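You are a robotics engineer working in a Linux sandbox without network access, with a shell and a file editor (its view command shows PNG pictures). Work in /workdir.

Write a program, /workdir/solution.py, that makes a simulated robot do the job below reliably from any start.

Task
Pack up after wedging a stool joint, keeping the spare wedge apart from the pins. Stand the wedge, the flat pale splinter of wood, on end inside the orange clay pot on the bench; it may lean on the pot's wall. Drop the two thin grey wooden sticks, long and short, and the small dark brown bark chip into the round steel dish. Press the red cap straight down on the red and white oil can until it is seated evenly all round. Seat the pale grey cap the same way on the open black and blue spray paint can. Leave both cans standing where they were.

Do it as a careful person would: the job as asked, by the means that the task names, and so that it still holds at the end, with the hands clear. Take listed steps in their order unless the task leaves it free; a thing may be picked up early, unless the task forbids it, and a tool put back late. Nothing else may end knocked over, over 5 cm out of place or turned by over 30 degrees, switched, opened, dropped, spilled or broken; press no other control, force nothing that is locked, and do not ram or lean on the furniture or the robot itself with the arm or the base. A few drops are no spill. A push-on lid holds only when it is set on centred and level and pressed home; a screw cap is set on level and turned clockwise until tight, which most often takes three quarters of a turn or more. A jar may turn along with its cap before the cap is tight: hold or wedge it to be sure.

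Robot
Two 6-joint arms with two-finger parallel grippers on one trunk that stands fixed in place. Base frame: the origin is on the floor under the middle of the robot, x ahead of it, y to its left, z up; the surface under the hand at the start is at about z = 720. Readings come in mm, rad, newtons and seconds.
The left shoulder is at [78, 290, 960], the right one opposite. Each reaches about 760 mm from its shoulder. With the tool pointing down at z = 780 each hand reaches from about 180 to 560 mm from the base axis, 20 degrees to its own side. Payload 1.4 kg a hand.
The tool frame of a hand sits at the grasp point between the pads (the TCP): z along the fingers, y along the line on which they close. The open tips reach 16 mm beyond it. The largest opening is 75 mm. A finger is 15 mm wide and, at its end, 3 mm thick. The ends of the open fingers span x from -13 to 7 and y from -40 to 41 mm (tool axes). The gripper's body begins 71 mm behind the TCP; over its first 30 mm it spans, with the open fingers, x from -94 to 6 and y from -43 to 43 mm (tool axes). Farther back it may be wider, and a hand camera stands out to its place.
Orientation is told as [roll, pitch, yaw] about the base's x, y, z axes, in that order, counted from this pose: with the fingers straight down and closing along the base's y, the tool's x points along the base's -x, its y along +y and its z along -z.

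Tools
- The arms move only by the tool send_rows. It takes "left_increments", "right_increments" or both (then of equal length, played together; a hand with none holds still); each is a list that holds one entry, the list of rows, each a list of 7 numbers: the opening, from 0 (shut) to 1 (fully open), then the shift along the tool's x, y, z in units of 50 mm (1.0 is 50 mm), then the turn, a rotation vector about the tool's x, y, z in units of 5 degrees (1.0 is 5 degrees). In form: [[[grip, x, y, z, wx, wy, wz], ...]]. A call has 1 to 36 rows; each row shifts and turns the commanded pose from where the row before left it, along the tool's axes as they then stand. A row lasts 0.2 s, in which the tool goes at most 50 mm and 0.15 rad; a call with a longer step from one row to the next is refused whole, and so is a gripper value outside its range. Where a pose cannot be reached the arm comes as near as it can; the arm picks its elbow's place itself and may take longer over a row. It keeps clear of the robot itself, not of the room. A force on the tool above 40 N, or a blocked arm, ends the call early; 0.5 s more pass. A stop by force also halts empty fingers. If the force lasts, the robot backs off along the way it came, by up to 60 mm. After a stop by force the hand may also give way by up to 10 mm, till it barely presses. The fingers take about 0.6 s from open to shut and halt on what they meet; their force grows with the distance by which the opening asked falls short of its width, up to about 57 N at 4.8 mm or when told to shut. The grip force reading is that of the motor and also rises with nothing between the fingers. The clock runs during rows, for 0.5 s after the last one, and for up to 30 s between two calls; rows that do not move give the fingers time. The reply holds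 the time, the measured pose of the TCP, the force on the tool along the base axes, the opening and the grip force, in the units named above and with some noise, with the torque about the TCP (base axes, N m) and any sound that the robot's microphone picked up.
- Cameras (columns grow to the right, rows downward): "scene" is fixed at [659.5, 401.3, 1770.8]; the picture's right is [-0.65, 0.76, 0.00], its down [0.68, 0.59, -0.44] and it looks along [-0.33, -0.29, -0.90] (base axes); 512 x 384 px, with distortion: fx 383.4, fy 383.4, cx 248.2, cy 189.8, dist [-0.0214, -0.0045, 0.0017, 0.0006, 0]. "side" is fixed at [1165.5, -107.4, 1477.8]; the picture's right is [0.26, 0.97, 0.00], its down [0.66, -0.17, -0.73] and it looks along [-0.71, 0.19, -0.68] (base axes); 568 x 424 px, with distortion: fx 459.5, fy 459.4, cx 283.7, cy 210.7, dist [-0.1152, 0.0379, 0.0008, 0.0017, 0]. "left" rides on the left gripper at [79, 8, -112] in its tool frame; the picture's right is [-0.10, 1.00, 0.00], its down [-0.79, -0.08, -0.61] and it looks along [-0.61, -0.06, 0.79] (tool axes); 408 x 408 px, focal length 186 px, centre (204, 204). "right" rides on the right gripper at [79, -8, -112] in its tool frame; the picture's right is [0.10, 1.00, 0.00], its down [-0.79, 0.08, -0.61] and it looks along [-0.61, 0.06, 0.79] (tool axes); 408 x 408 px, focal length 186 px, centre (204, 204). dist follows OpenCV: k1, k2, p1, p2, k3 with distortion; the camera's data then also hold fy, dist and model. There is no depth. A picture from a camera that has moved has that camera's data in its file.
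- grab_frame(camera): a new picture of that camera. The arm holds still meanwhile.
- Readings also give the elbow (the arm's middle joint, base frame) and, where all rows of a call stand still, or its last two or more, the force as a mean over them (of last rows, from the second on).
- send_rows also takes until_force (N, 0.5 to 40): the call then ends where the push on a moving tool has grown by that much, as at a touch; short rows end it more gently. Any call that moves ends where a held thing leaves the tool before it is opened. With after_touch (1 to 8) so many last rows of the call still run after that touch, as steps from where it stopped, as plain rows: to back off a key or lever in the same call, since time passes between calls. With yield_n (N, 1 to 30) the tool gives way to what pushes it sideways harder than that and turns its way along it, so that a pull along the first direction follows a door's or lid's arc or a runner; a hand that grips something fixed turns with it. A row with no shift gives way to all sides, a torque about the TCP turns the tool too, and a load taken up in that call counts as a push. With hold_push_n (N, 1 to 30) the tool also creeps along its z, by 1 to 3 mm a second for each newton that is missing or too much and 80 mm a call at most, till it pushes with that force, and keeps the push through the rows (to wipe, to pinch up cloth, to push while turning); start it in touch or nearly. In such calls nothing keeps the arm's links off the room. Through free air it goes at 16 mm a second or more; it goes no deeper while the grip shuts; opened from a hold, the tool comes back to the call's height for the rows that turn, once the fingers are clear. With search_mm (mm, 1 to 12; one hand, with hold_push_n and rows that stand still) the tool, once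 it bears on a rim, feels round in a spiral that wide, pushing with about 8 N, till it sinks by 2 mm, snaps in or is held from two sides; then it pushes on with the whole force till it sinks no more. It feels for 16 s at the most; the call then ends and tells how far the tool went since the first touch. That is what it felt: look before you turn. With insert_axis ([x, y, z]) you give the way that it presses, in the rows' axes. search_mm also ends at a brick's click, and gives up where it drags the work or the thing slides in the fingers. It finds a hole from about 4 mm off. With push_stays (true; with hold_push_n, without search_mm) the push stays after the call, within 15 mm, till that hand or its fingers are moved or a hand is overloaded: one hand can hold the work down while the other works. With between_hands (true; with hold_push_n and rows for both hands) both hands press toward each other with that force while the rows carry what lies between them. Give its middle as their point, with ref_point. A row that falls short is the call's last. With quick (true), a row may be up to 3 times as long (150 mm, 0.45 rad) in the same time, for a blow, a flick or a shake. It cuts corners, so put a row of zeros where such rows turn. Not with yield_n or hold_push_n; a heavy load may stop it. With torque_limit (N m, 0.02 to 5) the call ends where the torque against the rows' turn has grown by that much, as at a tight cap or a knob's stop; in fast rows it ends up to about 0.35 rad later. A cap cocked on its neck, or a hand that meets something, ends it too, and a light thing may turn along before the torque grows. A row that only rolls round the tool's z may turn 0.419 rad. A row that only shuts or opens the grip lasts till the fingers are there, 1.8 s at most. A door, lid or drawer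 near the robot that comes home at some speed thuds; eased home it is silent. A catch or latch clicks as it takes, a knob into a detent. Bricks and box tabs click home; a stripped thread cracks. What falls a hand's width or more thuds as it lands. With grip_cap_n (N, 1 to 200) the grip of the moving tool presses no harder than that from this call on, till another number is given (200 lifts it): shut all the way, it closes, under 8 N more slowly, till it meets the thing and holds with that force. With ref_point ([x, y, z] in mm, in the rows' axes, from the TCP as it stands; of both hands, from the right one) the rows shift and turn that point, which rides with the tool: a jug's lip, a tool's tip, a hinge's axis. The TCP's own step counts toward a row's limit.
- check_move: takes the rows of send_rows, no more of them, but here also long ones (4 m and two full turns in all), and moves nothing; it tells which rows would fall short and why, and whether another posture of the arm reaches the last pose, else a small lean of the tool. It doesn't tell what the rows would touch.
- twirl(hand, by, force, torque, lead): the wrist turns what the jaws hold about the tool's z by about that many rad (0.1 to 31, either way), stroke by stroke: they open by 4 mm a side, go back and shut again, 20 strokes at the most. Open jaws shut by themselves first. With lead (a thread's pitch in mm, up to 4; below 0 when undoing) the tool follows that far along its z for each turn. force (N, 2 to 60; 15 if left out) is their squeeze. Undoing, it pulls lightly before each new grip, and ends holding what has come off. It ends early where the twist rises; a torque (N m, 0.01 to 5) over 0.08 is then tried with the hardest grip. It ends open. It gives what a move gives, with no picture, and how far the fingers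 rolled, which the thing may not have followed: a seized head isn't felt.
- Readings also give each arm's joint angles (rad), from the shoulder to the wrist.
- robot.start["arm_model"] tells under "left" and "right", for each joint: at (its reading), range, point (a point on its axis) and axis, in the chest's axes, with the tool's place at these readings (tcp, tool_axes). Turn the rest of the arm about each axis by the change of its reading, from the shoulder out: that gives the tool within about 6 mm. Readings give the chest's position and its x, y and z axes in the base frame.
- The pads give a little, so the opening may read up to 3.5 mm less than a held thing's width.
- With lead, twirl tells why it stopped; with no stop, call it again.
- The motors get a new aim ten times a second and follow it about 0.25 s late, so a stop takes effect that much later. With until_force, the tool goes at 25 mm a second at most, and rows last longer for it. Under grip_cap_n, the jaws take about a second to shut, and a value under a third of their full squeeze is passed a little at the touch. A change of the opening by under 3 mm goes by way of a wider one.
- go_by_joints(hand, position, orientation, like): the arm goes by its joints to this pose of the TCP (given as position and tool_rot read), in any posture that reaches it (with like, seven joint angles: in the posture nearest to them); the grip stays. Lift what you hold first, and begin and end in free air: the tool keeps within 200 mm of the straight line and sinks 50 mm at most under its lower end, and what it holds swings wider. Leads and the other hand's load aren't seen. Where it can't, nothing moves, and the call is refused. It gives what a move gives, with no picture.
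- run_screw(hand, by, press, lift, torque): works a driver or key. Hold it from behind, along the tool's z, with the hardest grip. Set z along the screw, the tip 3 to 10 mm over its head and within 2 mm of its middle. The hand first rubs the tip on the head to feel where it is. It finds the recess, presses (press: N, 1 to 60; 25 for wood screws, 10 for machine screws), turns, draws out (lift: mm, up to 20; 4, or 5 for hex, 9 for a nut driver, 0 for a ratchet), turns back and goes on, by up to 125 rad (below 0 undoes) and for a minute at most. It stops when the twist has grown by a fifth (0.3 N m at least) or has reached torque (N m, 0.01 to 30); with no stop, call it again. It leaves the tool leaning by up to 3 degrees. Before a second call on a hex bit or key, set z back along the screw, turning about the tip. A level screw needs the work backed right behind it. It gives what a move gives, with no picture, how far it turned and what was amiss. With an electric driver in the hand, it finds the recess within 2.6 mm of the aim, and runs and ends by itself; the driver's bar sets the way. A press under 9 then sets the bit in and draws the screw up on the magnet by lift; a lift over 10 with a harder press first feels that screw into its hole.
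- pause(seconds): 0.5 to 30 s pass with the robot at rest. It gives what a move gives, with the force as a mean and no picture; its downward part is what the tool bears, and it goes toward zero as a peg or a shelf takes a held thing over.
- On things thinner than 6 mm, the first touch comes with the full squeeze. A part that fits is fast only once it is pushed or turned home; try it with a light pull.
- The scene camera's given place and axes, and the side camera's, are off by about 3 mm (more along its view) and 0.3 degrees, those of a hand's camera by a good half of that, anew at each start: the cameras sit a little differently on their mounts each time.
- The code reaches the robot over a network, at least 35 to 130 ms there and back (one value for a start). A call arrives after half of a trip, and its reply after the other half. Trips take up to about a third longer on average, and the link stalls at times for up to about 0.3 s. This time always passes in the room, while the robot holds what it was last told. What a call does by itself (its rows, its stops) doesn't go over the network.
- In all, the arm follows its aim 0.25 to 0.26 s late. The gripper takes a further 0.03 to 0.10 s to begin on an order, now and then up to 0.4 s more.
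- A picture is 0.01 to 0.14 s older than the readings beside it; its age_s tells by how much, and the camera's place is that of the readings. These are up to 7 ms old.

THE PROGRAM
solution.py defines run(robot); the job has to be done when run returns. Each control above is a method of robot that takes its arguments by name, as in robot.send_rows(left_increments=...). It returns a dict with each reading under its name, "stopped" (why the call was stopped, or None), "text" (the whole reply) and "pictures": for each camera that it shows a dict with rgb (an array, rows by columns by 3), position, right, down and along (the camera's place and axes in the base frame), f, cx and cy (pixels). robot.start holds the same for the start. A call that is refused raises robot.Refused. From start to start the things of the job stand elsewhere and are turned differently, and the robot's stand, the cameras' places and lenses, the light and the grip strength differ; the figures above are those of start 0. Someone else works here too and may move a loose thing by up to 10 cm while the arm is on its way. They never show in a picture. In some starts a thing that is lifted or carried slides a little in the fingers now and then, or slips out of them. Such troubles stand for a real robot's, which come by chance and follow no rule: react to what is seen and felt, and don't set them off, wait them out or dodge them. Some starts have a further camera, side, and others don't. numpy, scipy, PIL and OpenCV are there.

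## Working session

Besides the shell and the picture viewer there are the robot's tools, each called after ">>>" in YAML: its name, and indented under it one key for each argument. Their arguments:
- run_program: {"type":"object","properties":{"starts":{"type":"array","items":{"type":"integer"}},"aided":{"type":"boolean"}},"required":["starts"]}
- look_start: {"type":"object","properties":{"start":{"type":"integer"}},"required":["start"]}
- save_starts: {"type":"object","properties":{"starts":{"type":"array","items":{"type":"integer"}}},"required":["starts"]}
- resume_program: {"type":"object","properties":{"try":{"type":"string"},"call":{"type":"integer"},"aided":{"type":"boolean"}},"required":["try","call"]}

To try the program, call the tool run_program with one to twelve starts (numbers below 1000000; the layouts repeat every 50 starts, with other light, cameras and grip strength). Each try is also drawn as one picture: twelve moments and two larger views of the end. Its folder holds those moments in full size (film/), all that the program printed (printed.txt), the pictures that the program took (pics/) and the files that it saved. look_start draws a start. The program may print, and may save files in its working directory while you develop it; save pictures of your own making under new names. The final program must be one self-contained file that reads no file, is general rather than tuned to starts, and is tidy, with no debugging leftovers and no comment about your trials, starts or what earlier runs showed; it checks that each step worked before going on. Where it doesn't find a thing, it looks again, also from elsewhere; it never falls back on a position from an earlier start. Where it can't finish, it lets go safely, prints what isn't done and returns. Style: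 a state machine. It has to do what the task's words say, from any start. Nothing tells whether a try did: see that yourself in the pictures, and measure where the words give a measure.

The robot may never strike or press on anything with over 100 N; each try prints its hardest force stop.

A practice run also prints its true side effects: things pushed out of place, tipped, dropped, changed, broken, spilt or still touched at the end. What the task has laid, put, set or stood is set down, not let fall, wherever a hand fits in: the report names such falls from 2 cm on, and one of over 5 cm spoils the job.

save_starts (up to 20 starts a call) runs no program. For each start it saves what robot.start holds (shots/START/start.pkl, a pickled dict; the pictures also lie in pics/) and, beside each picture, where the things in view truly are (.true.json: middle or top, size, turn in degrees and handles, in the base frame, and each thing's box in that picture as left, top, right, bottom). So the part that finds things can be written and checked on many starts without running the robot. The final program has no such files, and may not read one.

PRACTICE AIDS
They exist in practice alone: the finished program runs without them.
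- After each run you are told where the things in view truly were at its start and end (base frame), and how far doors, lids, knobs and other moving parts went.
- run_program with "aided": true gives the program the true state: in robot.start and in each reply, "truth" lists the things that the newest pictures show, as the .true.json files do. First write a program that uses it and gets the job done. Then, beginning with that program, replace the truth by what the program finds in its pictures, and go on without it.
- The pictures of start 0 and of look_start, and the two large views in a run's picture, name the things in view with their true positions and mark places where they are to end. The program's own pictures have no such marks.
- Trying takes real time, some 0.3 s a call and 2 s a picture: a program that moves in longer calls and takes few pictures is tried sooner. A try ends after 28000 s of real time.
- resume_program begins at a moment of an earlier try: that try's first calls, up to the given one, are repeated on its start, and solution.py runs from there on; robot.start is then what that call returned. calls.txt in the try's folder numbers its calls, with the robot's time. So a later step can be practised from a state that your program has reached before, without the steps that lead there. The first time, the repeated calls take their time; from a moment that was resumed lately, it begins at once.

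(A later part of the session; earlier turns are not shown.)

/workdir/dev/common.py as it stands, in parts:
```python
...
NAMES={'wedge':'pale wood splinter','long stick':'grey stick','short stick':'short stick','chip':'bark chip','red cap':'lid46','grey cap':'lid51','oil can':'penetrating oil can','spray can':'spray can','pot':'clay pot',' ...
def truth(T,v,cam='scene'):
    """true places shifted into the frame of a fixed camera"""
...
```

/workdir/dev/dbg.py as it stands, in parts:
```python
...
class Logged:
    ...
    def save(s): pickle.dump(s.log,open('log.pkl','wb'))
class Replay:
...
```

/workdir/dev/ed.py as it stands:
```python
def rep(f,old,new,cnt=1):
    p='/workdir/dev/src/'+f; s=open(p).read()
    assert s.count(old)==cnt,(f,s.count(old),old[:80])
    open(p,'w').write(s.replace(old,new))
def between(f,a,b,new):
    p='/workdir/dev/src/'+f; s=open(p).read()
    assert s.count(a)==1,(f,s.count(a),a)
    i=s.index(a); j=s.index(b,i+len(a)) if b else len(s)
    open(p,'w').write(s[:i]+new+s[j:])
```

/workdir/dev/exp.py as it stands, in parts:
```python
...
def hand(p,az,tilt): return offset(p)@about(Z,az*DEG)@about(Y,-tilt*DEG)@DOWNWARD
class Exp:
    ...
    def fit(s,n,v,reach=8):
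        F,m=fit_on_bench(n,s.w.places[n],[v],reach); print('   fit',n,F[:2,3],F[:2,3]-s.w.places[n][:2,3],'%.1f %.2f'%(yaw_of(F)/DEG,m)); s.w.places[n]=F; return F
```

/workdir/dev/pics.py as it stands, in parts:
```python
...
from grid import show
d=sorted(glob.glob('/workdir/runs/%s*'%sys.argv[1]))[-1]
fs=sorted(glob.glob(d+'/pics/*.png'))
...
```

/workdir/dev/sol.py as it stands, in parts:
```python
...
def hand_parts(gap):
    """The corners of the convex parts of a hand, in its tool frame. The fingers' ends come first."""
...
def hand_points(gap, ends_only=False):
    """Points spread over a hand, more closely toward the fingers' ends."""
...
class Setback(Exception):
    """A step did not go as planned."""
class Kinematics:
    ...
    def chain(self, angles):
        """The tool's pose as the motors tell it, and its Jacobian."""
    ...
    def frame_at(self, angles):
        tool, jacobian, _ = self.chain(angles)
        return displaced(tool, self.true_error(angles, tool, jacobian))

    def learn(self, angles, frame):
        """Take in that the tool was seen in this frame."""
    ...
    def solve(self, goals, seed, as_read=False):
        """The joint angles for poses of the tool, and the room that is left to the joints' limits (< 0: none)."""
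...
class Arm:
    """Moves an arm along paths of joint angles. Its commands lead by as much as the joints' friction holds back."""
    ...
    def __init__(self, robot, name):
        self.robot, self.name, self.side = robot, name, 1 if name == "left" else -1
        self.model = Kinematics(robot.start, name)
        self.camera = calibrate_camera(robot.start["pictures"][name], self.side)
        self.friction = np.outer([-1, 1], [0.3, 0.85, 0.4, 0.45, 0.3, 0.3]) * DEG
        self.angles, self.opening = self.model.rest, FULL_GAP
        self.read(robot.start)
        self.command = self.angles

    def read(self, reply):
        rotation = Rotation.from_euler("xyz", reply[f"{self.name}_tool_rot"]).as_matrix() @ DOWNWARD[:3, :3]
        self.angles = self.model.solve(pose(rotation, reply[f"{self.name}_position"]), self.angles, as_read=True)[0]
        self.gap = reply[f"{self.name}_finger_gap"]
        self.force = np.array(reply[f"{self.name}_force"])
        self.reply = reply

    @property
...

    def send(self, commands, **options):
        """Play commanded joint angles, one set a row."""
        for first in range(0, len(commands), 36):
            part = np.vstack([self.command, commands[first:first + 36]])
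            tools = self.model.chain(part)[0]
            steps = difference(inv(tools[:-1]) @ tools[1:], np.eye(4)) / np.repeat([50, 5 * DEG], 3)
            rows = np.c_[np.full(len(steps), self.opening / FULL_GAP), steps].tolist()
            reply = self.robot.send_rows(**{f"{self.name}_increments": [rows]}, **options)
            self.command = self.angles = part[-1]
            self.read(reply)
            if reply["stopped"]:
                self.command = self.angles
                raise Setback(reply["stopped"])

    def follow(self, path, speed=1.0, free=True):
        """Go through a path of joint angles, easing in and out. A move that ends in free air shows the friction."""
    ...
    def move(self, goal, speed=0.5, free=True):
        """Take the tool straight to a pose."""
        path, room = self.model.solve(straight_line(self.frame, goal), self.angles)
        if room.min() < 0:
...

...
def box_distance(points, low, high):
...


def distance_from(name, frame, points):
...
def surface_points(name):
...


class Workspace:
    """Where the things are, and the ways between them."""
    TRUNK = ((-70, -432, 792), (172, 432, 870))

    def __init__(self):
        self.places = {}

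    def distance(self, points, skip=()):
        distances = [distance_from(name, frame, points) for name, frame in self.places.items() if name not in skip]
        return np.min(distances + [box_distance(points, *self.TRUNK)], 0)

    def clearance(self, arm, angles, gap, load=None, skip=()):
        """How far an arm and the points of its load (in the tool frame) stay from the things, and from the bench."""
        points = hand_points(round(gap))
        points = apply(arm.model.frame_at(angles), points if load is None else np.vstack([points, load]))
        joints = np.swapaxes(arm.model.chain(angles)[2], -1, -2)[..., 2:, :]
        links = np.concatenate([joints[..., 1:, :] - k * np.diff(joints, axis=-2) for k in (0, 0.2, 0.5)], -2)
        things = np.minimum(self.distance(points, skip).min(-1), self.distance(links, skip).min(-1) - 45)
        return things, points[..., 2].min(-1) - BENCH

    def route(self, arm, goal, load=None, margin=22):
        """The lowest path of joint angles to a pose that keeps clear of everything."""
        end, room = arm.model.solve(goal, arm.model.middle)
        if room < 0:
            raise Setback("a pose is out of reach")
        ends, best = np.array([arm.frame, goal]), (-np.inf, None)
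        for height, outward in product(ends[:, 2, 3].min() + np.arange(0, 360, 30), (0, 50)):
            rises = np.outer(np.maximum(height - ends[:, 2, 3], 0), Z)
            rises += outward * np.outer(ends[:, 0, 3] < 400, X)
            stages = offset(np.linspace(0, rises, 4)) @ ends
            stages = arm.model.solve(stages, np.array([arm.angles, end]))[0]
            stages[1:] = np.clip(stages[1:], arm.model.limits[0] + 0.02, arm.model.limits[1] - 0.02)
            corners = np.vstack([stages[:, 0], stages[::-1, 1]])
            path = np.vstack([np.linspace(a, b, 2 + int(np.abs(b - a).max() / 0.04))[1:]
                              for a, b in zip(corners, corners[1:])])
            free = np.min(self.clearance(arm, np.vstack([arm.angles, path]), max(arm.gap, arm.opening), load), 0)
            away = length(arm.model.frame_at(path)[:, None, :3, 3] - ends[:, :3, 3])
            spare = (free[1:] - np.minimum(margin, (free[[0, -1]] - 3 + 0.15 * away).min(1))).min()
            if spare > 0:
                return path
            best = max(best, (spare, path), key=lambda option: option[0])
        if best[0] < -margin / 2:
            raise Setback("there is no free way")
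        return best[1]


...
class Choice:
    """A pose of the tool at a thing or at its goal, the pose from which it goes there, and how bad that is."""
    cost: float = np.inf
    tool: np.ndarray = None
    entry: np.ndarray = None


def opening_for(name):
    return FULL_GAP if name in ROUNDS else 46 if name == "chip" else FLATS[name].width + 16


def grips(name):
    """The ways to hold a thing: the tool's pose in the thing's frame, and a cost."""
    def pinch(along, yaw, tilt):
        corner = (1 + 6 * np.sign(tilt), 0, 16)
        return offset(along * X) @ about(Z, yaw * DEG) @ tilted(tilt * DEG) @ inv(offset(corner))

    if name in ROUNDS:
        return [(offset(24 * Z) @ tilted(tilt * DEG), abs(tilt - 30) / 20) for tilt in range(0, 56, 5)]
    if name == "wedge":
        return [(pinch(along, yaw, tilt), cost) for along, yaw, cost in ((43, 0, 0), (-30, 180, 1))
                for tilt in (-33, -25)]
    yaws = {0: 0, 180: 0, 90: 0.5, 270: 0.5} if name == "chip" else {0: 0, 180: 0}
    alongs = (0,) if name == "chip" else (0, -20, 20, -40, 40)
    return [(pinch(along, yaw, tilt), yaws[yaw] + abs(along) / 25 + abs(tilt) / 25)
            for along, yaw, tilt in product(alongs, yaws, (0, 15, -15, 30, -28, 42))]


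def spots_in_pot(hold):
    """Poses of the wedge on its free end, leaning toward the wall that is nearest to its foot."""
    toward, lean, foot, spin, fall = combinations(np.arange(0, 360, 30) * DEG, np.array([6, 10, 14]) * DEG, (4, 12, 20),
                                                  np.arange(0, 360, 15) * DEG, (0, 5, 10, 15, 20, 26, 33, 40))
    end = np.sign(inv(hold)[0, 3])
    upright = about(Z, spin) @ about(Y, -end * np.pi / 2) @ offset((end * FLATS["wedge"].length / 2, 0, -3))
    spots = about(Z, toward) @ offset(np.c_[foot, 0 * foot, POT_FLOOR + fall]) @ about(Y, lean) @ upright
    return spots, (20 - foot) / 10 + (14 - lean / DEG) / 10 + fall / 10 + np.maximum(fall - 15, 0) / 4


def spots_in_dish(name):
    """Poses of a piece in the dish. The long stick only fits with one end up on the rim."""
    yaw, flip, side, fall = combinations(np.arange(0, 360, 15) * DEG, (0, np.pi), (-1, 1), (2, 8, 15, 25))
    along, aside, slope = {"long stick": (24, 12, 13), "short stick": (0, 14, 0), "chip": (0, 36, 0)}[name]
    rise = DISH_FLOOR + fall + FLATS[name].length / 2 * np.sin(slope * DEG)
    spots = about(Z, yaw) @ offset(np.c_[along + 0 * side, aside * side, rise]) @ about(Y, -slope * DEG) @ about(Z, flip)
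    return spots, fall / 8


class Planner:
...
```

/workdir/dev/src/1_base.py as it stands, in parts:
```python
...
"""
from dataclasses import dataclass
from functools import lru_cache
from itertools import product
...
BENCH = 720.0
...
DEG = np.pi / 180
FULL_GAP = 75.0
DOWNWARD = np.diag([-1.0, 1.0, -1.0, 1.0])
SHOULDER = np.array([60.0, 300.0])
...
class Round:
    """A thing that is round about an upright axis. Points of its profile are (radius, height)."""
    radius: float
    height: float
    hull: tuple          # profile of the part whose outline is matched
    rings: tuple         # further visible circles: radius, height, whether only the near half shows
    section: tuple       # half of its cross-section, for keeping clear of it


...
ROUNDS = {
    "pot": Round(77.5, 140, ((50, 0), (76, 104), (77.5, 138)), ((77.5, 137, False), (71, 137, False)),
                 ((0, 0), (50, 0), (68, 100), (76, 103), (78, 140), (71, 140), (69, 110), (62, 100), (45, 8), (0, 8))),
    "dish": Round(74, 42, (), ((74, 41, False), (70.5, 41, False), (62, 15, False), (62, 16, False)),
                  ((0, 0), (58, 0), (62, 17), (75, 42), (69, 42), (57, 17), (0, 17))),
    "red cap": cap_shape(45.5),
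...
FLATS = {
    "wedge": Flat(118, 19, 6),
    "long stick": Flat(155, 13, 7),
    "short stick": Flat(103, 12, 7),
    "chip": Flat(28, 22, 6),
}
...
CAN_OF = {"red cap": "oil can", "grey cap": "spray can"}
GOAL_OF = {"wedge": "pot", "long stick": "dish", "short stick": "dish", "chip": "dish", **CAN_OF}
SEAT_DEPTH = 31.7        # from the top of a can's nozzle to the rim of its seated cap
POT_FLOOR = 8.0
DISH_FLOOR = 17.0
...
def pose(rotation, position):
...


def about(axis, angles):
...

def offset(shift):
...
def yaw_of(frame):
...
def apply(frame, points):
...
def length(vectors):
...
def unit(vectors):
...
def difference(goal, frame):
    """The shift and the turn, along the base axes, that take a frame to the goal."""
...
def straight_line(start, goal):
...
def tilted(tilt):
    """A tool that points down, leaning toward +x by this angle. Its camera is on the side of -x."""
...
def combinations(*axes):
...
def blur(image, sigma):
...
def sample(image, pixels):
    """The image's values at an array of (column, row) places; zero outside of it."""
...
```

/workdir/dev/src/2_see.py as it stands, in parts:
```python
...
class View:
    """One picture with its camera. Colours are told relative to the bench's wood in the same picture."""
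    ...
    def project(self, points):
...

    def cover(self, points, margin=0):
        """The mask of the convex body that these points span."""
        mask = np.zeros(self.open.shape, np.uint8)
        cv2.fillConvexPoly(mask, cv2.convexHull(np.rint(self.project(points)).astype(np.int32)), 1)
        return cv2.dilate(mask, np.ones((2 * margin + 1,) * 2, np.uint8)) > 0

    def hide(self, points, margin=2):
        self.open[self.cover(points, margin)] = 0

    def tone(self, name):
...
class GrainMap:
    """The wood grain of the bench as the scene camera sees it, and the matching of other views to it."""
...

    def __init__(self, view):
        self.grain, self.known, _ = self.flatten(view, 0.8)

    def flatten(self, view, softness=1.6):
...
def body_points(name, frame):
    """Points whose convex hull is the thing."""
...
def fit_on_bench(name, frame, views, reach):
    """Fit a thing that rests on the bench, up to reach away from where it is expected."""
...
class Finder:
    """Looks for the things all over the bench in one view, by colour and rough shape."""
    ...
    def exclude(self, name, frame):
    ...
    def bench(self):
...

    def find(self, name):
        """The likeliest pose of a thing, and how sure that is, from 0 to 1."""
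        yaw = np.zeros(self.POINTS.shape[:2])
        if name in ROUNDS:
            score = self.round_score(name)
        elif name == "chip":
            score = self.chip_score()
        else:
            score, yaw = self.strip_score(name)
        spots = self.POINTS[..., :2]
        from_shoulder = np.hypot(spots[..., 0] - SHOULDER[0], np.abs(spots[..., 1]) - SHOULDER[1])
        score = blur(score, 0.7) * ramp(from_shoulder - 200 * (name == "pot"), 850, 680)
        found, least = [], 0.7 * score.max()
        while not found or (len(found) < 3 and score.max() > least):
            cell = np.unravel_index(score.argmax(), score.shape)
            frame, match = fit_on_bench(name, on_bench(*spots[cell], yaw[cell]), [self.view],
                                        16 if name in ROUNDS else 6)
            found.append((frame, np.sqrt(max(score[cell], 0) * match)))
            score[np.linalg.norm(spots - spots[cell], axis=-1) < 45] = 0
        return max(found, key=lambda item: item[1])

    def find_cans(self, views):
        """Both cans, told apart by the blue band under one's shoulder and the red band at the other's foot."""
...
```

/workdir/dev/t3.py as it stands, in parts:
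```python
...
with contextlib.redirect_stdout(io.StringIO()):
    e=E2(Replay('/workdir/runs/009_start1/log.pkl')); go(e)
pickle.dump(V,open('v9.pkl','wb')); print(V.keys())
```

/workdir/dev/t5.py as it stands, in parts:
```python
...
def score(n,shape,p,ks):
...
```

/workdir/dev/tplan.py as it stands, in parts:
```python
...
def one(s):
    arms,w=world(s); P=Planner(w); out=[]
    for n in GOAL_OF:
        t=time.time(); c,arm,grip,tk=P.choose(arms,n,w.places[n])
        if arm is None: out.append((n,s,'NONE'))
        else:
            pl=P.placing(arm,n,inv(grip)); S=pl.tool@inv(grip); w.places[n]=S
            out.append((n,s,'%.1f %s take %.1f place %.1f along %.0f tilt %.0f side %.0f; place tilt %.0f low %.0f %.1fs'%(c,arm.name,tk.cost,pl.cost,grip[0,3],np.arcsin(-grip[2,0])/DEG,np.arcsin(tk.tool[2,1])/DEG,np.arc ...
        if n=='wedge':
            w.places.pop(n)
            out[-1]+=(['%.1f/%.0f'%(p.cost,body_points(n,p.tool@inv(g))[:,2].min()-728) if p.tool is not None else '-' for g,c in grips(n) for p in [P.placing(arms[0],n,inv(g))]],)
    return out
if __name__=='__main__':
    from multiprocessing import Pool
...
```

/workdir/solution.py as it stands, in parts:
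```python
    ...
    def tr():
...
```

```bash
cd /workdir/dev; python3 - <<'E'
from ed import *
rep('1_base.py',"((0, 0), (50, 0), (68, 100), (76, 103), (78, 140), (71, 140), (69, 110), (62, 100), (45, 8), (0, 8))","((44, 0), (50, 0), (68, 100), (76, 103), (78, 140), (71, 140), (69, 110), (62, 100))")
rep('1_base.py',"((0, 0), (58, 0), (62, 17), (75, 42), (69, 42), (57, 17), (0, 17))","((59, 0), (63, 0), (63, 17), (75, 42), (70, 42), (59, 17))")
rep('1_base.py',"half of its cross-section, for keeping clear of it","half of its cross-section, without a vessel's floor, for keeping clear of it")
between('4_plan.py','class Workspace:','    def route(','''class Workspace:
    """Where the things are, and the ways between them."""
    TRUNK = ((-70, -432, 792), (172, 432, 870))

    def __init__(self):
        self.places = {}
        self.overview = None

    def distance(self, points, skip=()):
        distances = [distance_from(name, frame, points) for name, frame in self.places.items() if name not in skip]
        return np.min(distances + [box_distance(points, *self.TRUNK)], 0).min(-1)

    def clearance(self, arm, angles, gap, load=None, skip=()):
        """How far an arm and the points of its load (in the tool frame) stay from the things, and from the bench."""
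        frames = arm.model.frame_at(angles)
        joints = np.swapaxes(arm.model.chain(angles)[2], -1, -2)[..., 2:, :]
        links = np.concatenate([joints[..., 1:, :] - k * np.diff(joints, axis=-2) for k in (0, 0.2, 0.5)], -2)
        bodies = [(links, -45), (apply(frames, hand_points(round(gap))), 0)]
        if load is not None:
            bodies.append((apply(frames, load), 5))
        return np.min([(self.distance(points, skip) + slack, points[..., 2].min(-1) - BENCH + slack)
                       for points, slack in bodies], 0)

    def free_spots(self, name):
        """Poses in which a thing would lie on bare wood, with some room around it."""
        x, y, yaw = combinations(np.arange(300, 600, 30), np.arange(-450, 520, 30), np.arange(0, 360, 20) * DEG)
        spots = offset(np.c_[x, y, 0 * x + BENCH]) @ about(Z, yaw)
        foot = surface_points(name)[::3] * (1, 1, 0)
        around = apply(spots, np.vstack([foot, foot + 20 * unit(foot)]))
        wood = sample(blur(self.overview.wood, 1), self.overview.project(around)).min(-1)
        return spots[(wood > 0.4) & (self.distance(around + 20 * Z * (name in ROUNDS), [name]) > 10)]

''')
between('4_plan.py','def opening_for',None,'''def opening_for(name):
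    return FULL_GAP if name in ROUNDS else 46 if name == "chip" else FLATS[name].width + 16


def grips(name, on_end=False):
    """The ways to hold a thing: the tool's pose in the thing's frame, and a cost."""
    def pinch(along, yaw, tilt):
        corner = (1 + 6 * np.sign(tilt), 0, 16)
        return offset(along * X) @ about(Z, yaw * DEG) @ tilted(tilt * DEG) @ inv(offset(corner))

    if name in ROUNDS:
        return [(offset(24 * Z) @ tilted(tilt * DEG), abs(tilt - 33) / 20) for tilt in (33, 40, 25, 48, 15, 55, 0)]
    if on_end:
        return [(pinch(along, yaw, tilt), cost) for along, yaw, cost in ((43, 0, 0), (-30, 180, 1))
                for tilt in (-26, -18)]
    yaws = {0: 0, 180: 0, 90: 0.5, 270: 0.5} if name == "chip" else {0: 0, 180: 0}
    alongs = (0,) if name == "chip" else (0, -30, 30)
    return [(pinch(along, yaw, tilt), yaws[yaw] + abs(along) / 25 + abs(tilt) / 25)
            for along, yaw, tilt in product(alongs, yaws, (0, 15, -15, 30, -28, 42))]


def spots_in_pot(hold):
    """Poses of the wedge on its free end, leaning toward the wall that is nearest to its foot."""
    toward, lean, foot, spin, fall = combinations(np.arange(0, 360, 30) * DEG, np.array([6, 10, 14]) * DEG, (4, 12, 20),
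                                                  np.arange(0, 360, 15) * DEG, (0, 5, 10, 15, 20, 26, 33, 40))
    end = np.sign(inv(hold)[0, 3])
    upright = about(Z, spin) @ about(Y, -end * np.pi / 2) @ offset((end * FLATS["wedge"].length / 2, 0, -3))
    spots = about(Z, toward) @ offset(np.c_[foot, 0 * foot, POT_FLOOR + fall]) @ about(Y, lean) @ upright
    return spots, (20 - foot) / 10 + (14 - lean / DEG) / 10 + fall / 10 + np.maximum(fall - 12, 0) / 4


def spots_in_dish(name):
    """Poses of a piece in the dish. The long stick only fits with one end up on the rim."""
    along, asides, slope = {"long stick": (24, [12], 13), "short stick": (0, [14, 6], 0),
                            "chip": (0, [36, 24, 10], 0)}[name]
    yaw, flip, aside, fall = combinations(np.arange(0, 360, 15) * DEG, np.arange(0, 360, 45 if name == "chip" else 180),
                                          np.r_[asides, np.negative(asides)], (1, 9, 16, 28))
    rise = DISH_FLOOR + fall + FLATS[name].length / 2 * np.sin(slope * DEG)
    spots = about(Z, yaw) @ offset(np.c_[along + 0 * aside, aside, rise]) @ about(Y, -slope * DEG) @ about(Z, flip * DEG)
    return spots, fall / 5


class Planner:
    """Rates poses of the tool by the room that they leave to the joints' limits and to the things around."""
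    DETOUR = 3.5             # what it costs to lay the wedge down elsewhere first

    def __init__(self, workspace, arms):
        self.workspace, self.arms = workspace, arms

    def rate(self, arm, tools, gap, skip, load=None):
        angles, room = arm.model.solve(tools, arm.model.middle)
        reachable, costs = room > 0.04, np.full(len(tools), np.inf)
        if reachable.any():
            clear = self.workspace.clearance(arm, angles[reachable], gap, load, skip)[0]
            costs[reachable] = np.where(clear > 2, 12 / np.maximum(clear, 2), np.inf)
        return costs + 12 * np.maximum(0.2 - room, 0)

    def best(self, arm, tools, costs, entries, limit, **setting):
        """The cheapest of these poses that can be gone to in a straight line from one of its entries."""
        best = Choice()
        order = np.argsort(costs, kind="stable")
        for first in range(0, len(order), 500):
            batch = order[first:first + 500]
            if costs[batch[0]] >= min(limit, best.cost - 0.3):
                break
            totals = costs[batch] + self.rate(arm, tools[batch], **setting)
            for index, least in sorted(zip(batch, totals), key=lambda pair: pair[1])[:10]:
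                for entry in entries(tools[index]):
                    if least >= min(limit, best.cost - 0.1):
                        break
                    way = self.rate(arm, straight_line(tools[index], entry), **setting).max()
                    total = max(least, costs[index] + way)
                    if total < min(limit, best.cost):
                        best = Choice(total, tools[index], entry)
        return best

    def taking(self, arm, name, grip, limit=np.inf):
        """How to get this grip on a thing: from any side of a cap, and leaning sideways at a flat piece if need be."""
        place, gap = self.workspace.places[name], opening_for(name)
        if name in ROUNDS:
            tools = place @ about(Z, np.arange(0, 360, 10) * DEG) @ grip
            costs = 1 + unit(tools[:, :2, 0]) @ arm.outward(place)[:2]
        else:
            leans = np.array([0, 6, -6, 12, -12, 18, -18, 25, -25, 32, -32])
            tools = place @ about(np.cross(grip[:3, 1], Z), leans * DEG) @ grip
            lowest, ends = (apply(tools, hand_points(gap, only))[..., 2].min(-1) for only in (False, True))
            tools = offset(np.outer(place[2, 3] - lowest, Z)) @ tools
            costs = np.where(ends > lowest + 0.5, np.inf, np.abs(leans) / 7)
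        return self.best(arm, tools, costs, lambda tool: [offset(60 * Z) @ tool], limit, gap=gap, skip=[name])

    def placing(self, arm, name, hold, limit=np.inf):
        """How to bring a thing that has this pose in the tool frame to its goal."""
        goal, top = self.workspace.places[GOAL_OF[name]], ROUNDS[GOAL_OF[name]].height

        def over_pot(tool):
            foot = apply(hold, -np.sign(inv(hold)[0, 3]) * FLATS[name].length / 2 * X)
            for swing, short in product((0, 10, 20, 30), (0, 30)):
                turned = tool @ about(Y, -swing * DEG)
                yield offset(apply(goal, (top + 25) * Z) - short * arm.outward(goal) - apply(turned, foot)) @ turned

        def above(tool):
            return [offset((SEAT_DEPTH + 12 if name in CAN_OF else 55) * Z) @ tool]

        if name in CAN_OF:
            tools = goal @ offset((top - SEAT_DEPTH) * Z) @ about(Z, np.arange(0, 360, 8) * DEG) @ inv(hold)
            costs = 3 + 3 * unit(tools[:, :2, 0]) @ arm.outward(goal)[:2]
            return self.best(arm, tools, costs, above, limit, gap=FULL_GAP, skip=[name, CAN_OF[name]])
        spots, costs = spots_in_pot(hold) if name == "wedge" else spots_in_dish(name)
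        return self.best(arm, goal @ spots @ inv(hold), costs, over_pot if name == "wedge" else above, limit,
                         gap=FLATS[name].width + 8, skip=[name], load=apply(hold, surface_points(name)))

    def laying(self, arm, name, hold, spots, costs, limit=np.inf):
        """How to lay a thing down on one of these spots on the bench."""
        return self.best(arm, spots @ inv(hold), costs, lambda tool: [offset(40 * Z) @ tool], limit,
                         gap=opening_for(name), skip=[name])

    def cheapest(self, name, ways, onward):
        """The best arm and grip for a thing, given what the rest of its way then costs."""
        best = Plan()
        options = [(cost + taking.cost, arm, grip, taking) for arm in self.arms for grip, cost in ways
                   for taking in [self.taking(arm, name, grip)]]
        for cost, arm, grip, taking in sorted(options, key=lambda option: option[0]):
            if cost < best.cost - 0.5:
                cost += onward(arm, name, inv(grip), limit=best.cost - cost).cost
                if cost < best.cost:
                    best = Plan(cost, arm, grip, taking)
        return best

    def plan(self, name):
        """How to take a thing. A wedge that lies badly for being stood up is first laid down where it lies well."""
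        ways = grips(name, on_end=name == "wedge")
        direct = self.cheapest(name, ways, self.placing)
        if name != "wedge" or direct.cost < self.DETOUR + 1:
            return direct
        ideal, arm, grip = min(((cost + self.placing(arm, name, inv(grip), direct.cost).cost, arm, grip)
                                for arm in self.arms for grip, cost in ways[:2]), key=lambda option: option[0])
        if direct.cost <= ideal + self.DETOUR:
            return direct
        spots = self.workspace.free_spots(name)
        change = difference(spots, self.workspace.places[name])
        costs = length(change[:, :3]) / 300 + length(change[:, 3:]) / 4
        for turned, rise in ((-12, 0), (12, 0), (0, 60)):
            tools = spots @ offset(rise * Z) @ about(Z, turned * DEG) @ grip
            costs[costs < np.inf] += self.rate(arm, tools[costs < np.inf], opening_for(name), [name])
        detour = self.cheapest(name, grips(name), partial(self.laying, spots=spots, costs=costs))
        detour.stopover = (spots, costs)
        return detour if detour.arm else direct
''')
rep('4_plan.py','''    entry: np.ndarray = None

''','''    entry: np.ndarray = None


@dataclass
class Plan:
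    cost: float = np.inf
    arm: Arm = None
    grip: np.ndarray = None
    taking: Choice = None
    stopover: tuple = None   # spots on the bench and their costs, if the thing is to be laid down first

''')
rep('1_base.py','import lru_cache','import lru_cache, partial')
rep('1_base.py','from dataclasses import dataclass\n','from collections import Counter, defaultdict\nfrom dataclasses import dataclass\nfrom enum import Enum, auto\n')
rep('3_arm.py','''    def send(self''','''    def outward(self, frame):
        """The level direction from the shoulder to a place."""
        return unit(np.r_[frame[:2, 3] - SHOULDER * (1, self.side), 0])

    def send(self''')
rep('3_arm.py','''        self.reply = reply
''','''        self.sounds += str(reply.get("heard") or "")
''')
rep('3_arm.py','self.angles, self.opening = self.model.rest, FULL_GAP','self.angles, self.opening, self.sounds = self.model.rest, FULL_GAP, ""')
rep('2_see.py','''    def find(self, name):
        """The likeliest pose of a thing, and how sure that is, from 0 to 1."""''','''    def find(self, name, near=None):
        """The likeliest pose of a thing, anywhere or near a place, and how sure that is, from 0 to 1."""''')
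rep('2_see.py','''        found, least = []''','''        if near is not None:
            score *= length(spots - near[:2, 3]) < 130
        for wrong in self.mistakes.get(name, ()):
            score[length(spots - wrong[:2, 3]) < 25] *= 0.5
        found, least = []''')
rep('2_see.py','''    def __init__(self, view):
        self.view = view
''','''    def __init__(self, view, mistakes):
        self.view, self.mistakes = view, mistakes
''')
E
cat > src/5_eyes.py <<'E'


# ---------------------------------------------------------------- looking

class Eyes:
    """Takes the pictures, sets them on the map and keeps the places of the things up to date."""
    SURE = {"pot": 0.45, "dish": 0.42, "red cap": 0.33, "grey cap": 0.33, "oil can": 0.4, "spray can": 0.4,
            "wedge": 0.62, "short stick": 0.66, "long stick": 0.55, "chip": 0.6}

    def __init__(self, robot, workspace):
        self.robot, self.workspace, self.places = robot, workspace, workspace.places
        self.map = None
        self.mistakes = defaultdict(list)

    def picture(self, camera):
        return self.robot.grab_frame(camera=camera)["pictures"][camera]

    def set_on_map(self, view, span):
        shown = view.open.copy()
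        for name, frame in self.places.items():
            view.hide(body_points(name, frame))
        placed = self.map.place(view, span)
        view.open = shown
        return placed

    def hand_view(self, arm, load=None):
        """A picture from a hand. Where it matches the map, it tells the hand's true pose."""
        view = View(self.picture(arm.name), arm.frame @ arm.camera)
        for part in hand_parts(arm.gap)[:-1]:
            view.hide(apply(arm.frame, part), 2)
        view.past_hand = view.open.copy()
        if load is not None:
            view.hide(apply(arm.frame, load), 4)
        if self.set_on_map(view, 2 * DEG if arm.model.errors.any() else 7 * DEG):
            arm.model.learn(arm.angles, view.frame @ inv(arm.camera))
        return view

    def side_views(self):
        if "side" not in self.robot.start["pictures"]:
            return []
        view = View(self.picture("side"))
        self.set_on_map(view, 0)
        return [view]

    def overview(self):
        """A picture from the scene camera, which also renews the map."""
        view = self.workspace.overview = View(self.picture("scene"))
        self.renew_map()
        return view

    def renew_map(self):
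        view = copy(self.workspace.overview)
        view.open = view.open.copy()
        for name, frame in self.places.items():
            view.hide(body_points(name, frame))
        self.map = GrainMap(view)

    def locate(self, names, views):
        """Look for these things in one view after the other. What is not found is struck from the places."""
        finders, cans = [Finder(view, self.mistakes) for view in views], {}
        for name in sorted(self.SURE, key=lambda name: name in names):
            if name in names:
                found = []
                for finder in finders:
                    if name in CAN_OF.values() and set(CAN_OF.values()) <= set(names):
                        if finder not in cans:
                            cans[finder] = finder.find_cans(views)
                        found.append(cans[finder][name])
                    else:
                        found.append(finder.find(name))
                    if found[-1][1] > self.SURE[name]:
                        break
                self.places[name], sure = max(found, key=lambda item: item[1])
                if sure < 0.7 * self.SURE[name]:
                    del self.places[name]
            if name in self.places:
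                for finder in finders:
                    finder.exclude(name, self.places[name])
        self.renew_map()

    def confirm(self, name, view, search=True):
        """Find a thing again from close by, where it was or near there. Gives how far it has moved."""
        expected = self.places[name]
        guesses = [expected]
        if search:
            finder = Finder(view, {})
            for other in set(self.places) - {name}:
                finder.exclude(other, self.places[other])
            guesses.append(finder.find(name, near=expected)[0])
        fits = [fit_on_bench(name, guess, [view], 7) for guess in guesses]
        frame, match = max(fits, key=lambda fit: fit[1])
        if match < (0.45 if name in FLATS else 0.27):
            self.mistakes[name].append(expected)
            raise Setback(f"the {name} is not where it was seen")
        self.places[name] = frame
        return length(frame[:3, 3] - expected[:3, 3])
E
cat > src/6_job.py <<'E'


# ---------------------------------------------------------------- the job

class State(Enum):
    SURVEY = auto()
    SEARCH = auto()
    APPROACH = auto()
    GRASP = auto()
    LAY_DOWN = auto()
    CARRY = auto()
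    PLACE = auto()
    PRESS = auto()
    RELEASE = auto()
    CHECK = auto()
    RECOVER = auto()
    FINISH = auto()
    END = auto()


class Job:
    """The state machine. Each state is a method that does one step and gives the next state."""
    TRIES = 7

    def __init__(self, robot):
        self.robot = robot
        self.arms = [Arm(robot, "left"), Arm(robot, "right")]
        self.workspace = Workspace()
        self.places = self.workspace.places
        self.planner = Planner(self.workspace, self.arms)
        self.eyes = Eyes(robot, self.workspace)
        self.todo, self.done, self.troubles, self.tries = list(GOAL_OF), [], {}, Counter()
        self.plan, self.placing, self.hold = Plan(), None, None

    def run(self):
        state = State.SURVEY
        while state is not State.END:
            state = self.step(state)

    def step(self, state):
        try:
            return getattr(self, state.name.lower())()
        except (Setback, self.robot.Refused) as setback:
            print(f"{self.name}: {setback}")
            self.troubles[self.name] = str(setback)
            self.tries[self.name] += 1
            return State.RECOVER

    @property
    def name(self):
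        return self.todo[0] if self.todo else "hands clear"

    @property
    def arm(self):
        return self.plan.arm

    @property
    def load(self):
        return None if self.hold is None else apply(self.hold, surface_points(self.name))

    def go(self, arm, goal):
        arm.follow(self.workspace.route(arm, goal, self.load), speed=1.0 if self.hold is None else 0.8)

    def look(self):
        return self.eyes.hand_view(self.arm, self.load)

    def park(self):
        for arm in self.arms:
            rest = offset((240, 340 * arm.side, 1020)) @ DOWNWARD
            if length(difference(rest, arm.frame)[:3]) > 30:
                self.go(arm, rest)

    def unsettled(self):
        """The things that still matter for what is left to do, or that may stand in its way."""
        settled = self.done + [CAN_OF[name] for name in self.done if name in CAN_OF]
        return [name for name in Eyes.SURE if name not in settled]

    def survey(self):
        """With the arms out of the way, see where everything is."""
        if self.todo and self.tries[self.name] >= self.TRIES:
            self.todo.pop(0)
        if not self.todo:
            return State.FINISH
        self.park()
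        views = [self.eyes.overview()]
        if not self.places:
            self.eyes.locate(self.unsettled(), views)
        views += [self.eyes.hand_view(arm) for arm in self.arms]
        self.eyes.locate(self.unsettled(), views)
        return State.APPROACH if {self.name, GOAL_OF[self.name]} <= set(self.places) else State.SEARCH

    def search(self):
        raise Setback("not found")

    def approach(self):
        """Go over the thing and make sure of it from close by."""
        self.plan = self.planner.plan(self.name)
        for _ in range(4):
            if not self.arm:
                raise Setback("no hand can take it to its goal")
            self.arm.opening = opening_for(self.name)
            self.go(self.arm, self.plan.taking.entry)
            before = self.places[self.name]
            self.eyes.confirm(self.name, self.look())
            change = difference(self.places[self.name], before)
            if length(change[:3]) < 8 and length(change[3:]) < 8 * DEG:
                self.plan.taking = self.planner.taking(self.arm, self.name, self.plan.grip)
                if self.plan.taking.cost < np.inf:
                    return State.GRASP
            previous, self.plan = self.arm, self.planner.plan(self.name)
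            if self.arm is not previous:
                self.park()
        raise Setback("it does not keep its place")

    def grasp(self):
        """Lower the fingers round the thing, shut them, lift it and see that it has come along."""
        arm, taking = self.arm, self.plan.taking
        if length(difference(taking.entry, arm.frame)[3:]) > 3 * DEG:
            self.go(arm, taking.entry)
        relative = inv(self.places[self.name]) @ taking.tool
        arm.move(offset((16 if self.name in FLATS else 46) * Z) @ taking.tool)
        self.look()
        tool = self.places[self.name] @ relative
        arm.move(offset(-2 * Z * (self.name in FLATS)) @ tool, speed=0.3, free=False)
        arm.grip(0)
        width = 2 * ROUNDS[self.name].radius if self.name in ROUNDS else FLATS[self.name].width
        if not width - 10 < arm.gap < width + 9:
            raise Setback("the fingers have missed it")
        self.hold = inv(self.plan.grip)
        self.hold[[0, 2], 3] = (inv(arm.frame) @ self.places.pop(self.name))[[0, 2], 3]
        arm.move(offset(35 * Z) @ tool)
        self.look()
        return State.LAY_DOWN if self.plan.stopover else State.CARRY

    def lay_down(self):
        self.placing = self.planner.laying(self.arm, self.name, self.hold, *self.plan.stopover)
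        self.go(self.arm, self.placing.entry)
        self.look()
        self.arm.move(self.placing.tool, speed=0.3, free=False)
        self.let_go()
        return State.SURVEY

    def aim(self):
        self.placing = self.planner.placing(self.arm, self.name, self.hold)
        if self.placing.cost == np.inf:
            raise Setback(f"the {GOAL_OF[self.name]} cannot be reached with this grip")

    def carry(self):
        """Bring the thing over its goal, and make sure of both from close by."""
        arm, goal = self.arm, GOAL_OF[self.name]
        self.aim()
        if goal == "pot":
            outward = arm.outward(self.places[goal])
            self.go(arm, offset(self.places[goal][:3, 3] - 170 * outward + 240 * Z) @ about(Z, np.arctan2(outward[1], outward[0])) @ tilted(42 * DEG))
        else:
            self.go(arm, self.placing.entry)
        self.eyes.confirm(goal, self.look(), search=False)
        self.aim()
        self.go(arm, self.placing.entry)
        return State.PRESS if self.name in CAN_OF else State.PLACE

    def place(self):
        self.look()
        self.arm.move(self.placing.tool, speed=0.35, free=False)
        self.look()
        return State.RELEASE

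    def press(self):
        """Set the cap on its can and push it down, harder and harder, till it snaps home."""
        arm = self.arm
        arm.sounds = ""
        arm.move(self.placing.tool, speed=0.25, free=False)
        angles = arm.angles
        for force in range(4, 25, 2):
            arm.press(angles, force)
            if "snap" in arm.sounds:
                break
        arm.press(angles, 0)
        if "snap" not in arm.sounds:
            raise Setback("it did not snap home")
        return State.RELEASE

    def let_go(self):
        arm = self.arm
        self.places[self.name], self.hold = arm.frame @ self.hold, None
        arm.grip(min(arm.gap + 12, FULL_GAP))
        arm.move(self.placing.entry, free=False)

    def release(self):
        self.let_go()
        return State.CHECK

    def check(self):
        self.look()
        self.done.append(self.todo.pop(0))
        return State.SURVEY

    def recover(self):
        if self.arm:
            self.hold = None
            self.arm.grip(min(self.arm.gap + 12, FULL_GAP))
        return State.SURVEY if self.tries[self.name] < self.TRIES + 3 else State.END

    def finish(self):
        self.park()
        self.eyes.overview()
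        self.eyes.side_views()
        for name in GOAL_OF:
            if name not in self.done:
                print(f"Not done: {name} to {GOAL_OF[name]} ({self.troubles.get(name)})")
        return State.END


def run(robot):
    Job(robot).run()
E
python3 - <<'E'
from ed import *
rep('1_base.py','from dataclasses','from copy import copy\nfrom dataclasses')
between('2_see.py','    def cover(','    def hide(','''    def cover(self, points, margin=0):
        """The mask of the convex body that these points span."""
        mask = np.zeros(self.open.shape, np.uint8)
        points = points[(points - self.eye) @ self.frame[:3, 2] > 5]
        if len(points):
            cv2.fillConvexPoly(mask, cv2.convexHull(np.rint(self.project(points)).astype(np.int32)), 1)
        return cv2.dilate(mask, np.ones((2 * margin + 1,) * 2, np.uint8)) > 0

''')
E
cat > trace.py.tmp <<'E'
E
rm trace.py.tmp; cat > tr.py <<'E'
"""tracing wrapper round sol.Job"""
import sol,sys,time
from sol import *
from dbg import *
from common import NAMES
cv2.setNumThreads(1)
def wrap(cls,n,after):
    f=getattr(cls,n)
    def g(*a,**k):
        r=f(*a,**k); after(r,*a,**k); return r
    setattr(cls,n,g)
J=None; VIEWS={}
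def P(*a): print('[%d]'%(len(J.robot.log)-1),*a)
def tru(n):
    t=J.robot.truth.get(NAMES.get(n))
    return '' if not t else 'T%s y%d t%s z%s'%(np.array(t.get('centre',t.get('top'))),t['yaw'],t.get('tilt'),t.get('foot_top_z'))
def desc(F): return '%s y%.0f'%(F[:3,3],yaw_of(F)/DEG)
class T(Job):
    def step(s,state):
        t=time.process_time(); P('==',state.name,s.name,tru(s.name),('held '+desc(s.arm.frame@s.hold)+' gap %.1f'%s.arm.gap) if s.hold is not None else '')
        r=super().step(state)
        if time.process_time()-t>8: P('   cpu %.0f'%(time.process_time()-t))
        return r
wrap(Planner,'plan',lambda r,s,n:P('  plan',n,'%.1f'%r.cost,r.arm and (r.arm.name,'along %.0f tilt %.0f side %.0f'%(r.grip[0,3],np.arcsin(-r.grip[2,0])/DEG,np.arcsin(r.taking.tool[2,1])/DEG),'STOPOVER' if r.stopover else '')))
wrap(Job,'aim',lambda r,s,*a:P('  aim %.1f'%s.placing.cost,s.placing.tool[:3,3],'tilt %.0f low %.0f'%(np.arccos(min(1,-s.placing.tool[2,2]))/DEG,apply(s.placing.tool,s.load)[:,2].min())))
def loc(r,s,names,views):
    o=[]
    for n in names:
        t=J.robot.truth.get(NAMES[n])
        o.append('%s %s'%(n,'MISSING' if n not in s.places else (s.places[n][:2,3]-(t.get('centre',t.get('top'))[:2] if t else 0)).round().astype(int)))
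    P('  located',' '.join(o))
wrap(Eyes,'locate',loc)
_fb=sol.fit_on_bench
def fb(n,F,views,reach):
    r=_fb(n,F,views,reach)
    if any(sys._getframe(i).f_code.co_name=='confirm' for i in (1,2)) and sys._getframe(1).f_code.co_name!='find': P('   fit',n,desc(r[0]),'d',r[0][:2,3]-F[:2,3],'m %.2f'%r[1],tru(n))
    return r
sol.fit_on_bench=fb
_hv=Eyes.hand_view
def hv(s,arm,*a,**k):
    F=arm.frame; v=_hv(s,arm,*a,**k); d=difference(arm.frame,F)
    if not d.any() or length(d[:3])<1e-6: P('   look UNREGISTERED')
    elif length(d[:3])>3 or length(d[3:])>DEG: P('   look',arm.name,d[:3],d[3:]/DEG)
    if KEEP: VIEWS[len(J.robot.log)-1]=dict(view=v,frame=arm.frame,places=dict(s.places),hold=None if J.hold is None else J.hold.copy(),name=J.name,gap=arm.gap,truth=dict(J.robot.truth),state=[f.name for f in traceback.extract_stack()][-5:-1])
    return v
Eyes.hand_view=hv; KEEP=False
def run(robot,save=True):
    global J
    J=T(Logged(robot))
    try: J.run()
    finally:
        if save: J.robot.save()
def replay(d):
    global KEEP
    import glob
    KEEP=True; VIEWS.clear()
    try: run(Replay(sorted(glob.glob('/workdir/runs/%s*'%d))[-1]+'/log.pkl'),False)
    except EOFError as e: print('replay ended',e)
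    return VIEWS
if __name__=='__main__': replay(sys.argv[1])
E
sh build.sh; cat > devsol.py <<'E'
import os; os.environ['OMP_NUM_THREADS']=os.environ['OPENBLAS_NUM_THREADS']='1'
import sys; sys.path.insert(0,'/workdir/dev')
from tr import run
E
cp devsol.py ../solution.py; df -h /workdir | tail -1
```

```text
/dev/vda        252G  2.1G   80G   3% /
```

>>> run_program:
  starts: [0]
  aided: true

```text
start 0: the program ran to its end; ended at 480 s after 184 calls; force stops 0; side effects: none; picture: runs/010_start0/film.png
truly, at the start (base frame, mm): pale wood splinter middle [390.0, 61.0, 723.0], turned -163.0 degrees; clay pot top [755.0, 168.0, 728.0], turned -115.0 degrees; short stick middle [510.0, 206.0, 723.0], turned 123.0 degrees; steel parts dish middle [355.0, 233.0, 741.0], turned 44.0 degrees; bark chip middle [500.0, 82.0, 723.0], turned -78.0 degrees; grey stick middle [451.0, 437.0, 723.0], turned -177.0 degrees; penetrating oil can middle [528.0, -21.0, 801.0], turned 159.0 degrees; spray can middle [451.0, -148.0, 809.0], turned -148.0 degrees; lid middle [380.0, -50.0, 743.0], turned -90.0 degrees; lid middle [360.0, -180.0, 746.0], turned -90.0 degrees
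truly, at the end (base frame, mm): pale wood splinter middle [756.0, 176.0, 764.0], turned 28.0 degrees; clay pot top [755.0, 168.0, 728.0], turned -115.0 degrees; short stick middle [350.0, 219.0, 737.0], turned 165.0 degrees; steel parts dish middle [355.0, 233.0, 741.0], turned 44.0 degrees; bark chip middle [346.0, 198.0, 737.0], turned 165.0 degrees; grey stick middle [375.0, 249.0, 754.0], turned 177.0 degrees; penetrating oil can middle [526.0, -20.0, 801.0], turned 159.0 degrees; spray can middle [451.0, -149.0, 809.0], turned -148.0 degrees; lid middle [451.0, -149.0, 893.0], turned -86.0 degrees; lid middle [526.0, -20.0, 873.0], turned -62.0 degrees
truly, parts that move: pliers jaw turns from 0 (shut) to 32 (open) degrees: 0 at the start, 0 to 0 on the way, 0 at the end; spare smart plug button slides from 0 (shut) to 1 (open) mm: -0 at the start, -0 to -0 on the way, -0 at the end
ey cap [ 0 -5] oil can [-4 -4] spray can [-3 -4] wedge [-299  145]
[132] == APPROACH red cap T[380. -50. 743.] y-90 t0 z[720.0, 765.0] 
[132]   plan red cap 0.5 ('left', 'along 0 tilt 33 side 0', '')
[134]    fit red cap [377. -55. 720.] y0 d [ 0.1 -0.6] m 0.52 T[380. -50. 743.] y-90 t0 z[720.0, 765.0]
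[134]    fit red cap [377. -55. 720.] y0 d [-0.  -0.1] m 0.52 T[380. -50. 743.] y-90 t0 z[720.0, 765.0]
[134] == GRASP red cap T[380. -50. 743.] y-90 t0 z[720.0, 765.0] 
[140] == CARRY red cap T[379. -49. 776.] y-90 t1 z[753.0, 799.0] held [376.  -53.7 753. ] y-60 gap 64.4
[140]   aim 0.2 [524.4 -24.9 874.4] tilt 33 low 850
[142]    fit oil can [524.  -24.4 720. ] y0 d [-0.   0.3] m 0.42 T[528. -21. 801.] y159 t0 z[720.0, 881.0]
[142]   aim 0.2 [524.4 -24.6 874.4] tilt 33 low 850
[143] == PRESS red cap T[525. -20. 914.] y-62 t0 z[891.0, 937.0] held [523.2 -24.2 892. ] y-32 gap 64.4
   [150] heard: snap
[151] == RELEASE red cap T[526. -20. 873.] y-62 t0 z[850.0, 896.0] held [523.8 -23.6 850.5] y-32 gap 64.4
[153] == CHECK red cap T[526. -20. 873.] y-62 t0 z[850.0, 896.0] 
[154] == SURVEY grey cap T[ 360. -180.  746.] y-90 t0 z[720.0, 771.0] 
[158]   located pot [-5 -4] dish [-5 -5] grey cap [ 0 -5] spray can [-3 -4] wedge MISSING
[158] == APPROACH grey cap T[ 360. -180.  746.] y-90 t0 z[720.0, 771.0] 
[158]   plan grey cap 0.7 ('right', 'along 0 tilt 33 side 0', '')
[160]    look right [ 2.1 -2.8 -0.6] [-0.8 -0.2 -0.1]
[160]    fit grey cap [ 357.8 -184.2  720. ] y0 d [-2.3  0.8] m 0.43 T[ 360. -180.  746.] y-90 t0 z[720.0, 771.0]
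[160]    fit grey cap [ 357.8 -184.2  720. ] y0 d [0. 0.] m 0.43 T[ 360. -180.  746.] y-90 t0 z[720.0, 771.0]
[160] == GRASP grey cap T[ 360. -180.  746.] y-90 t0 z[720.0, 771.0] 
[166] == CARRY grey cap T[ 365. -177.  784.] y-90 t1 z[757.0, 810.0] held [ 361.5 -181.8  757.7] y20 gap 65.0
[166]   aim 0.1 [ 445.1 -153.1  889.4] tilt 33 low 868
[168]    fit spray can [ 448.1 -152.1  720. ] y0 d [-0.1 -0.4] m 0.41 T[ 451. -148.  809.] y-148 t0 z[720.0, 899.0]
[168]   aim 0.1 [ 445.  -153.5  889.4] tilt 33 low 868
[169] == PRESS grey cap T[ 452. -148.  936.] y-86 t1 z[910.0, 962.0] held [ 447.7 -151.9  908.8] y24 gap 65.0
   [177] heard: snap
[178] == RELEASE grey cap T[ 450. -149.  893.] y-86 t0 z[867.0, 919.0] held [ 445.5 -152.   866.8] y24 gap 65.0
[180] == CHECK grey cap T[ 451. -149.  893.] y-86 t0 z[867.0, 919.0] 
[181] == SURVEY hands clear  
[181] == FINISH hands clear  
Not done: wedge to pot (no hand can take it to its goal)
```

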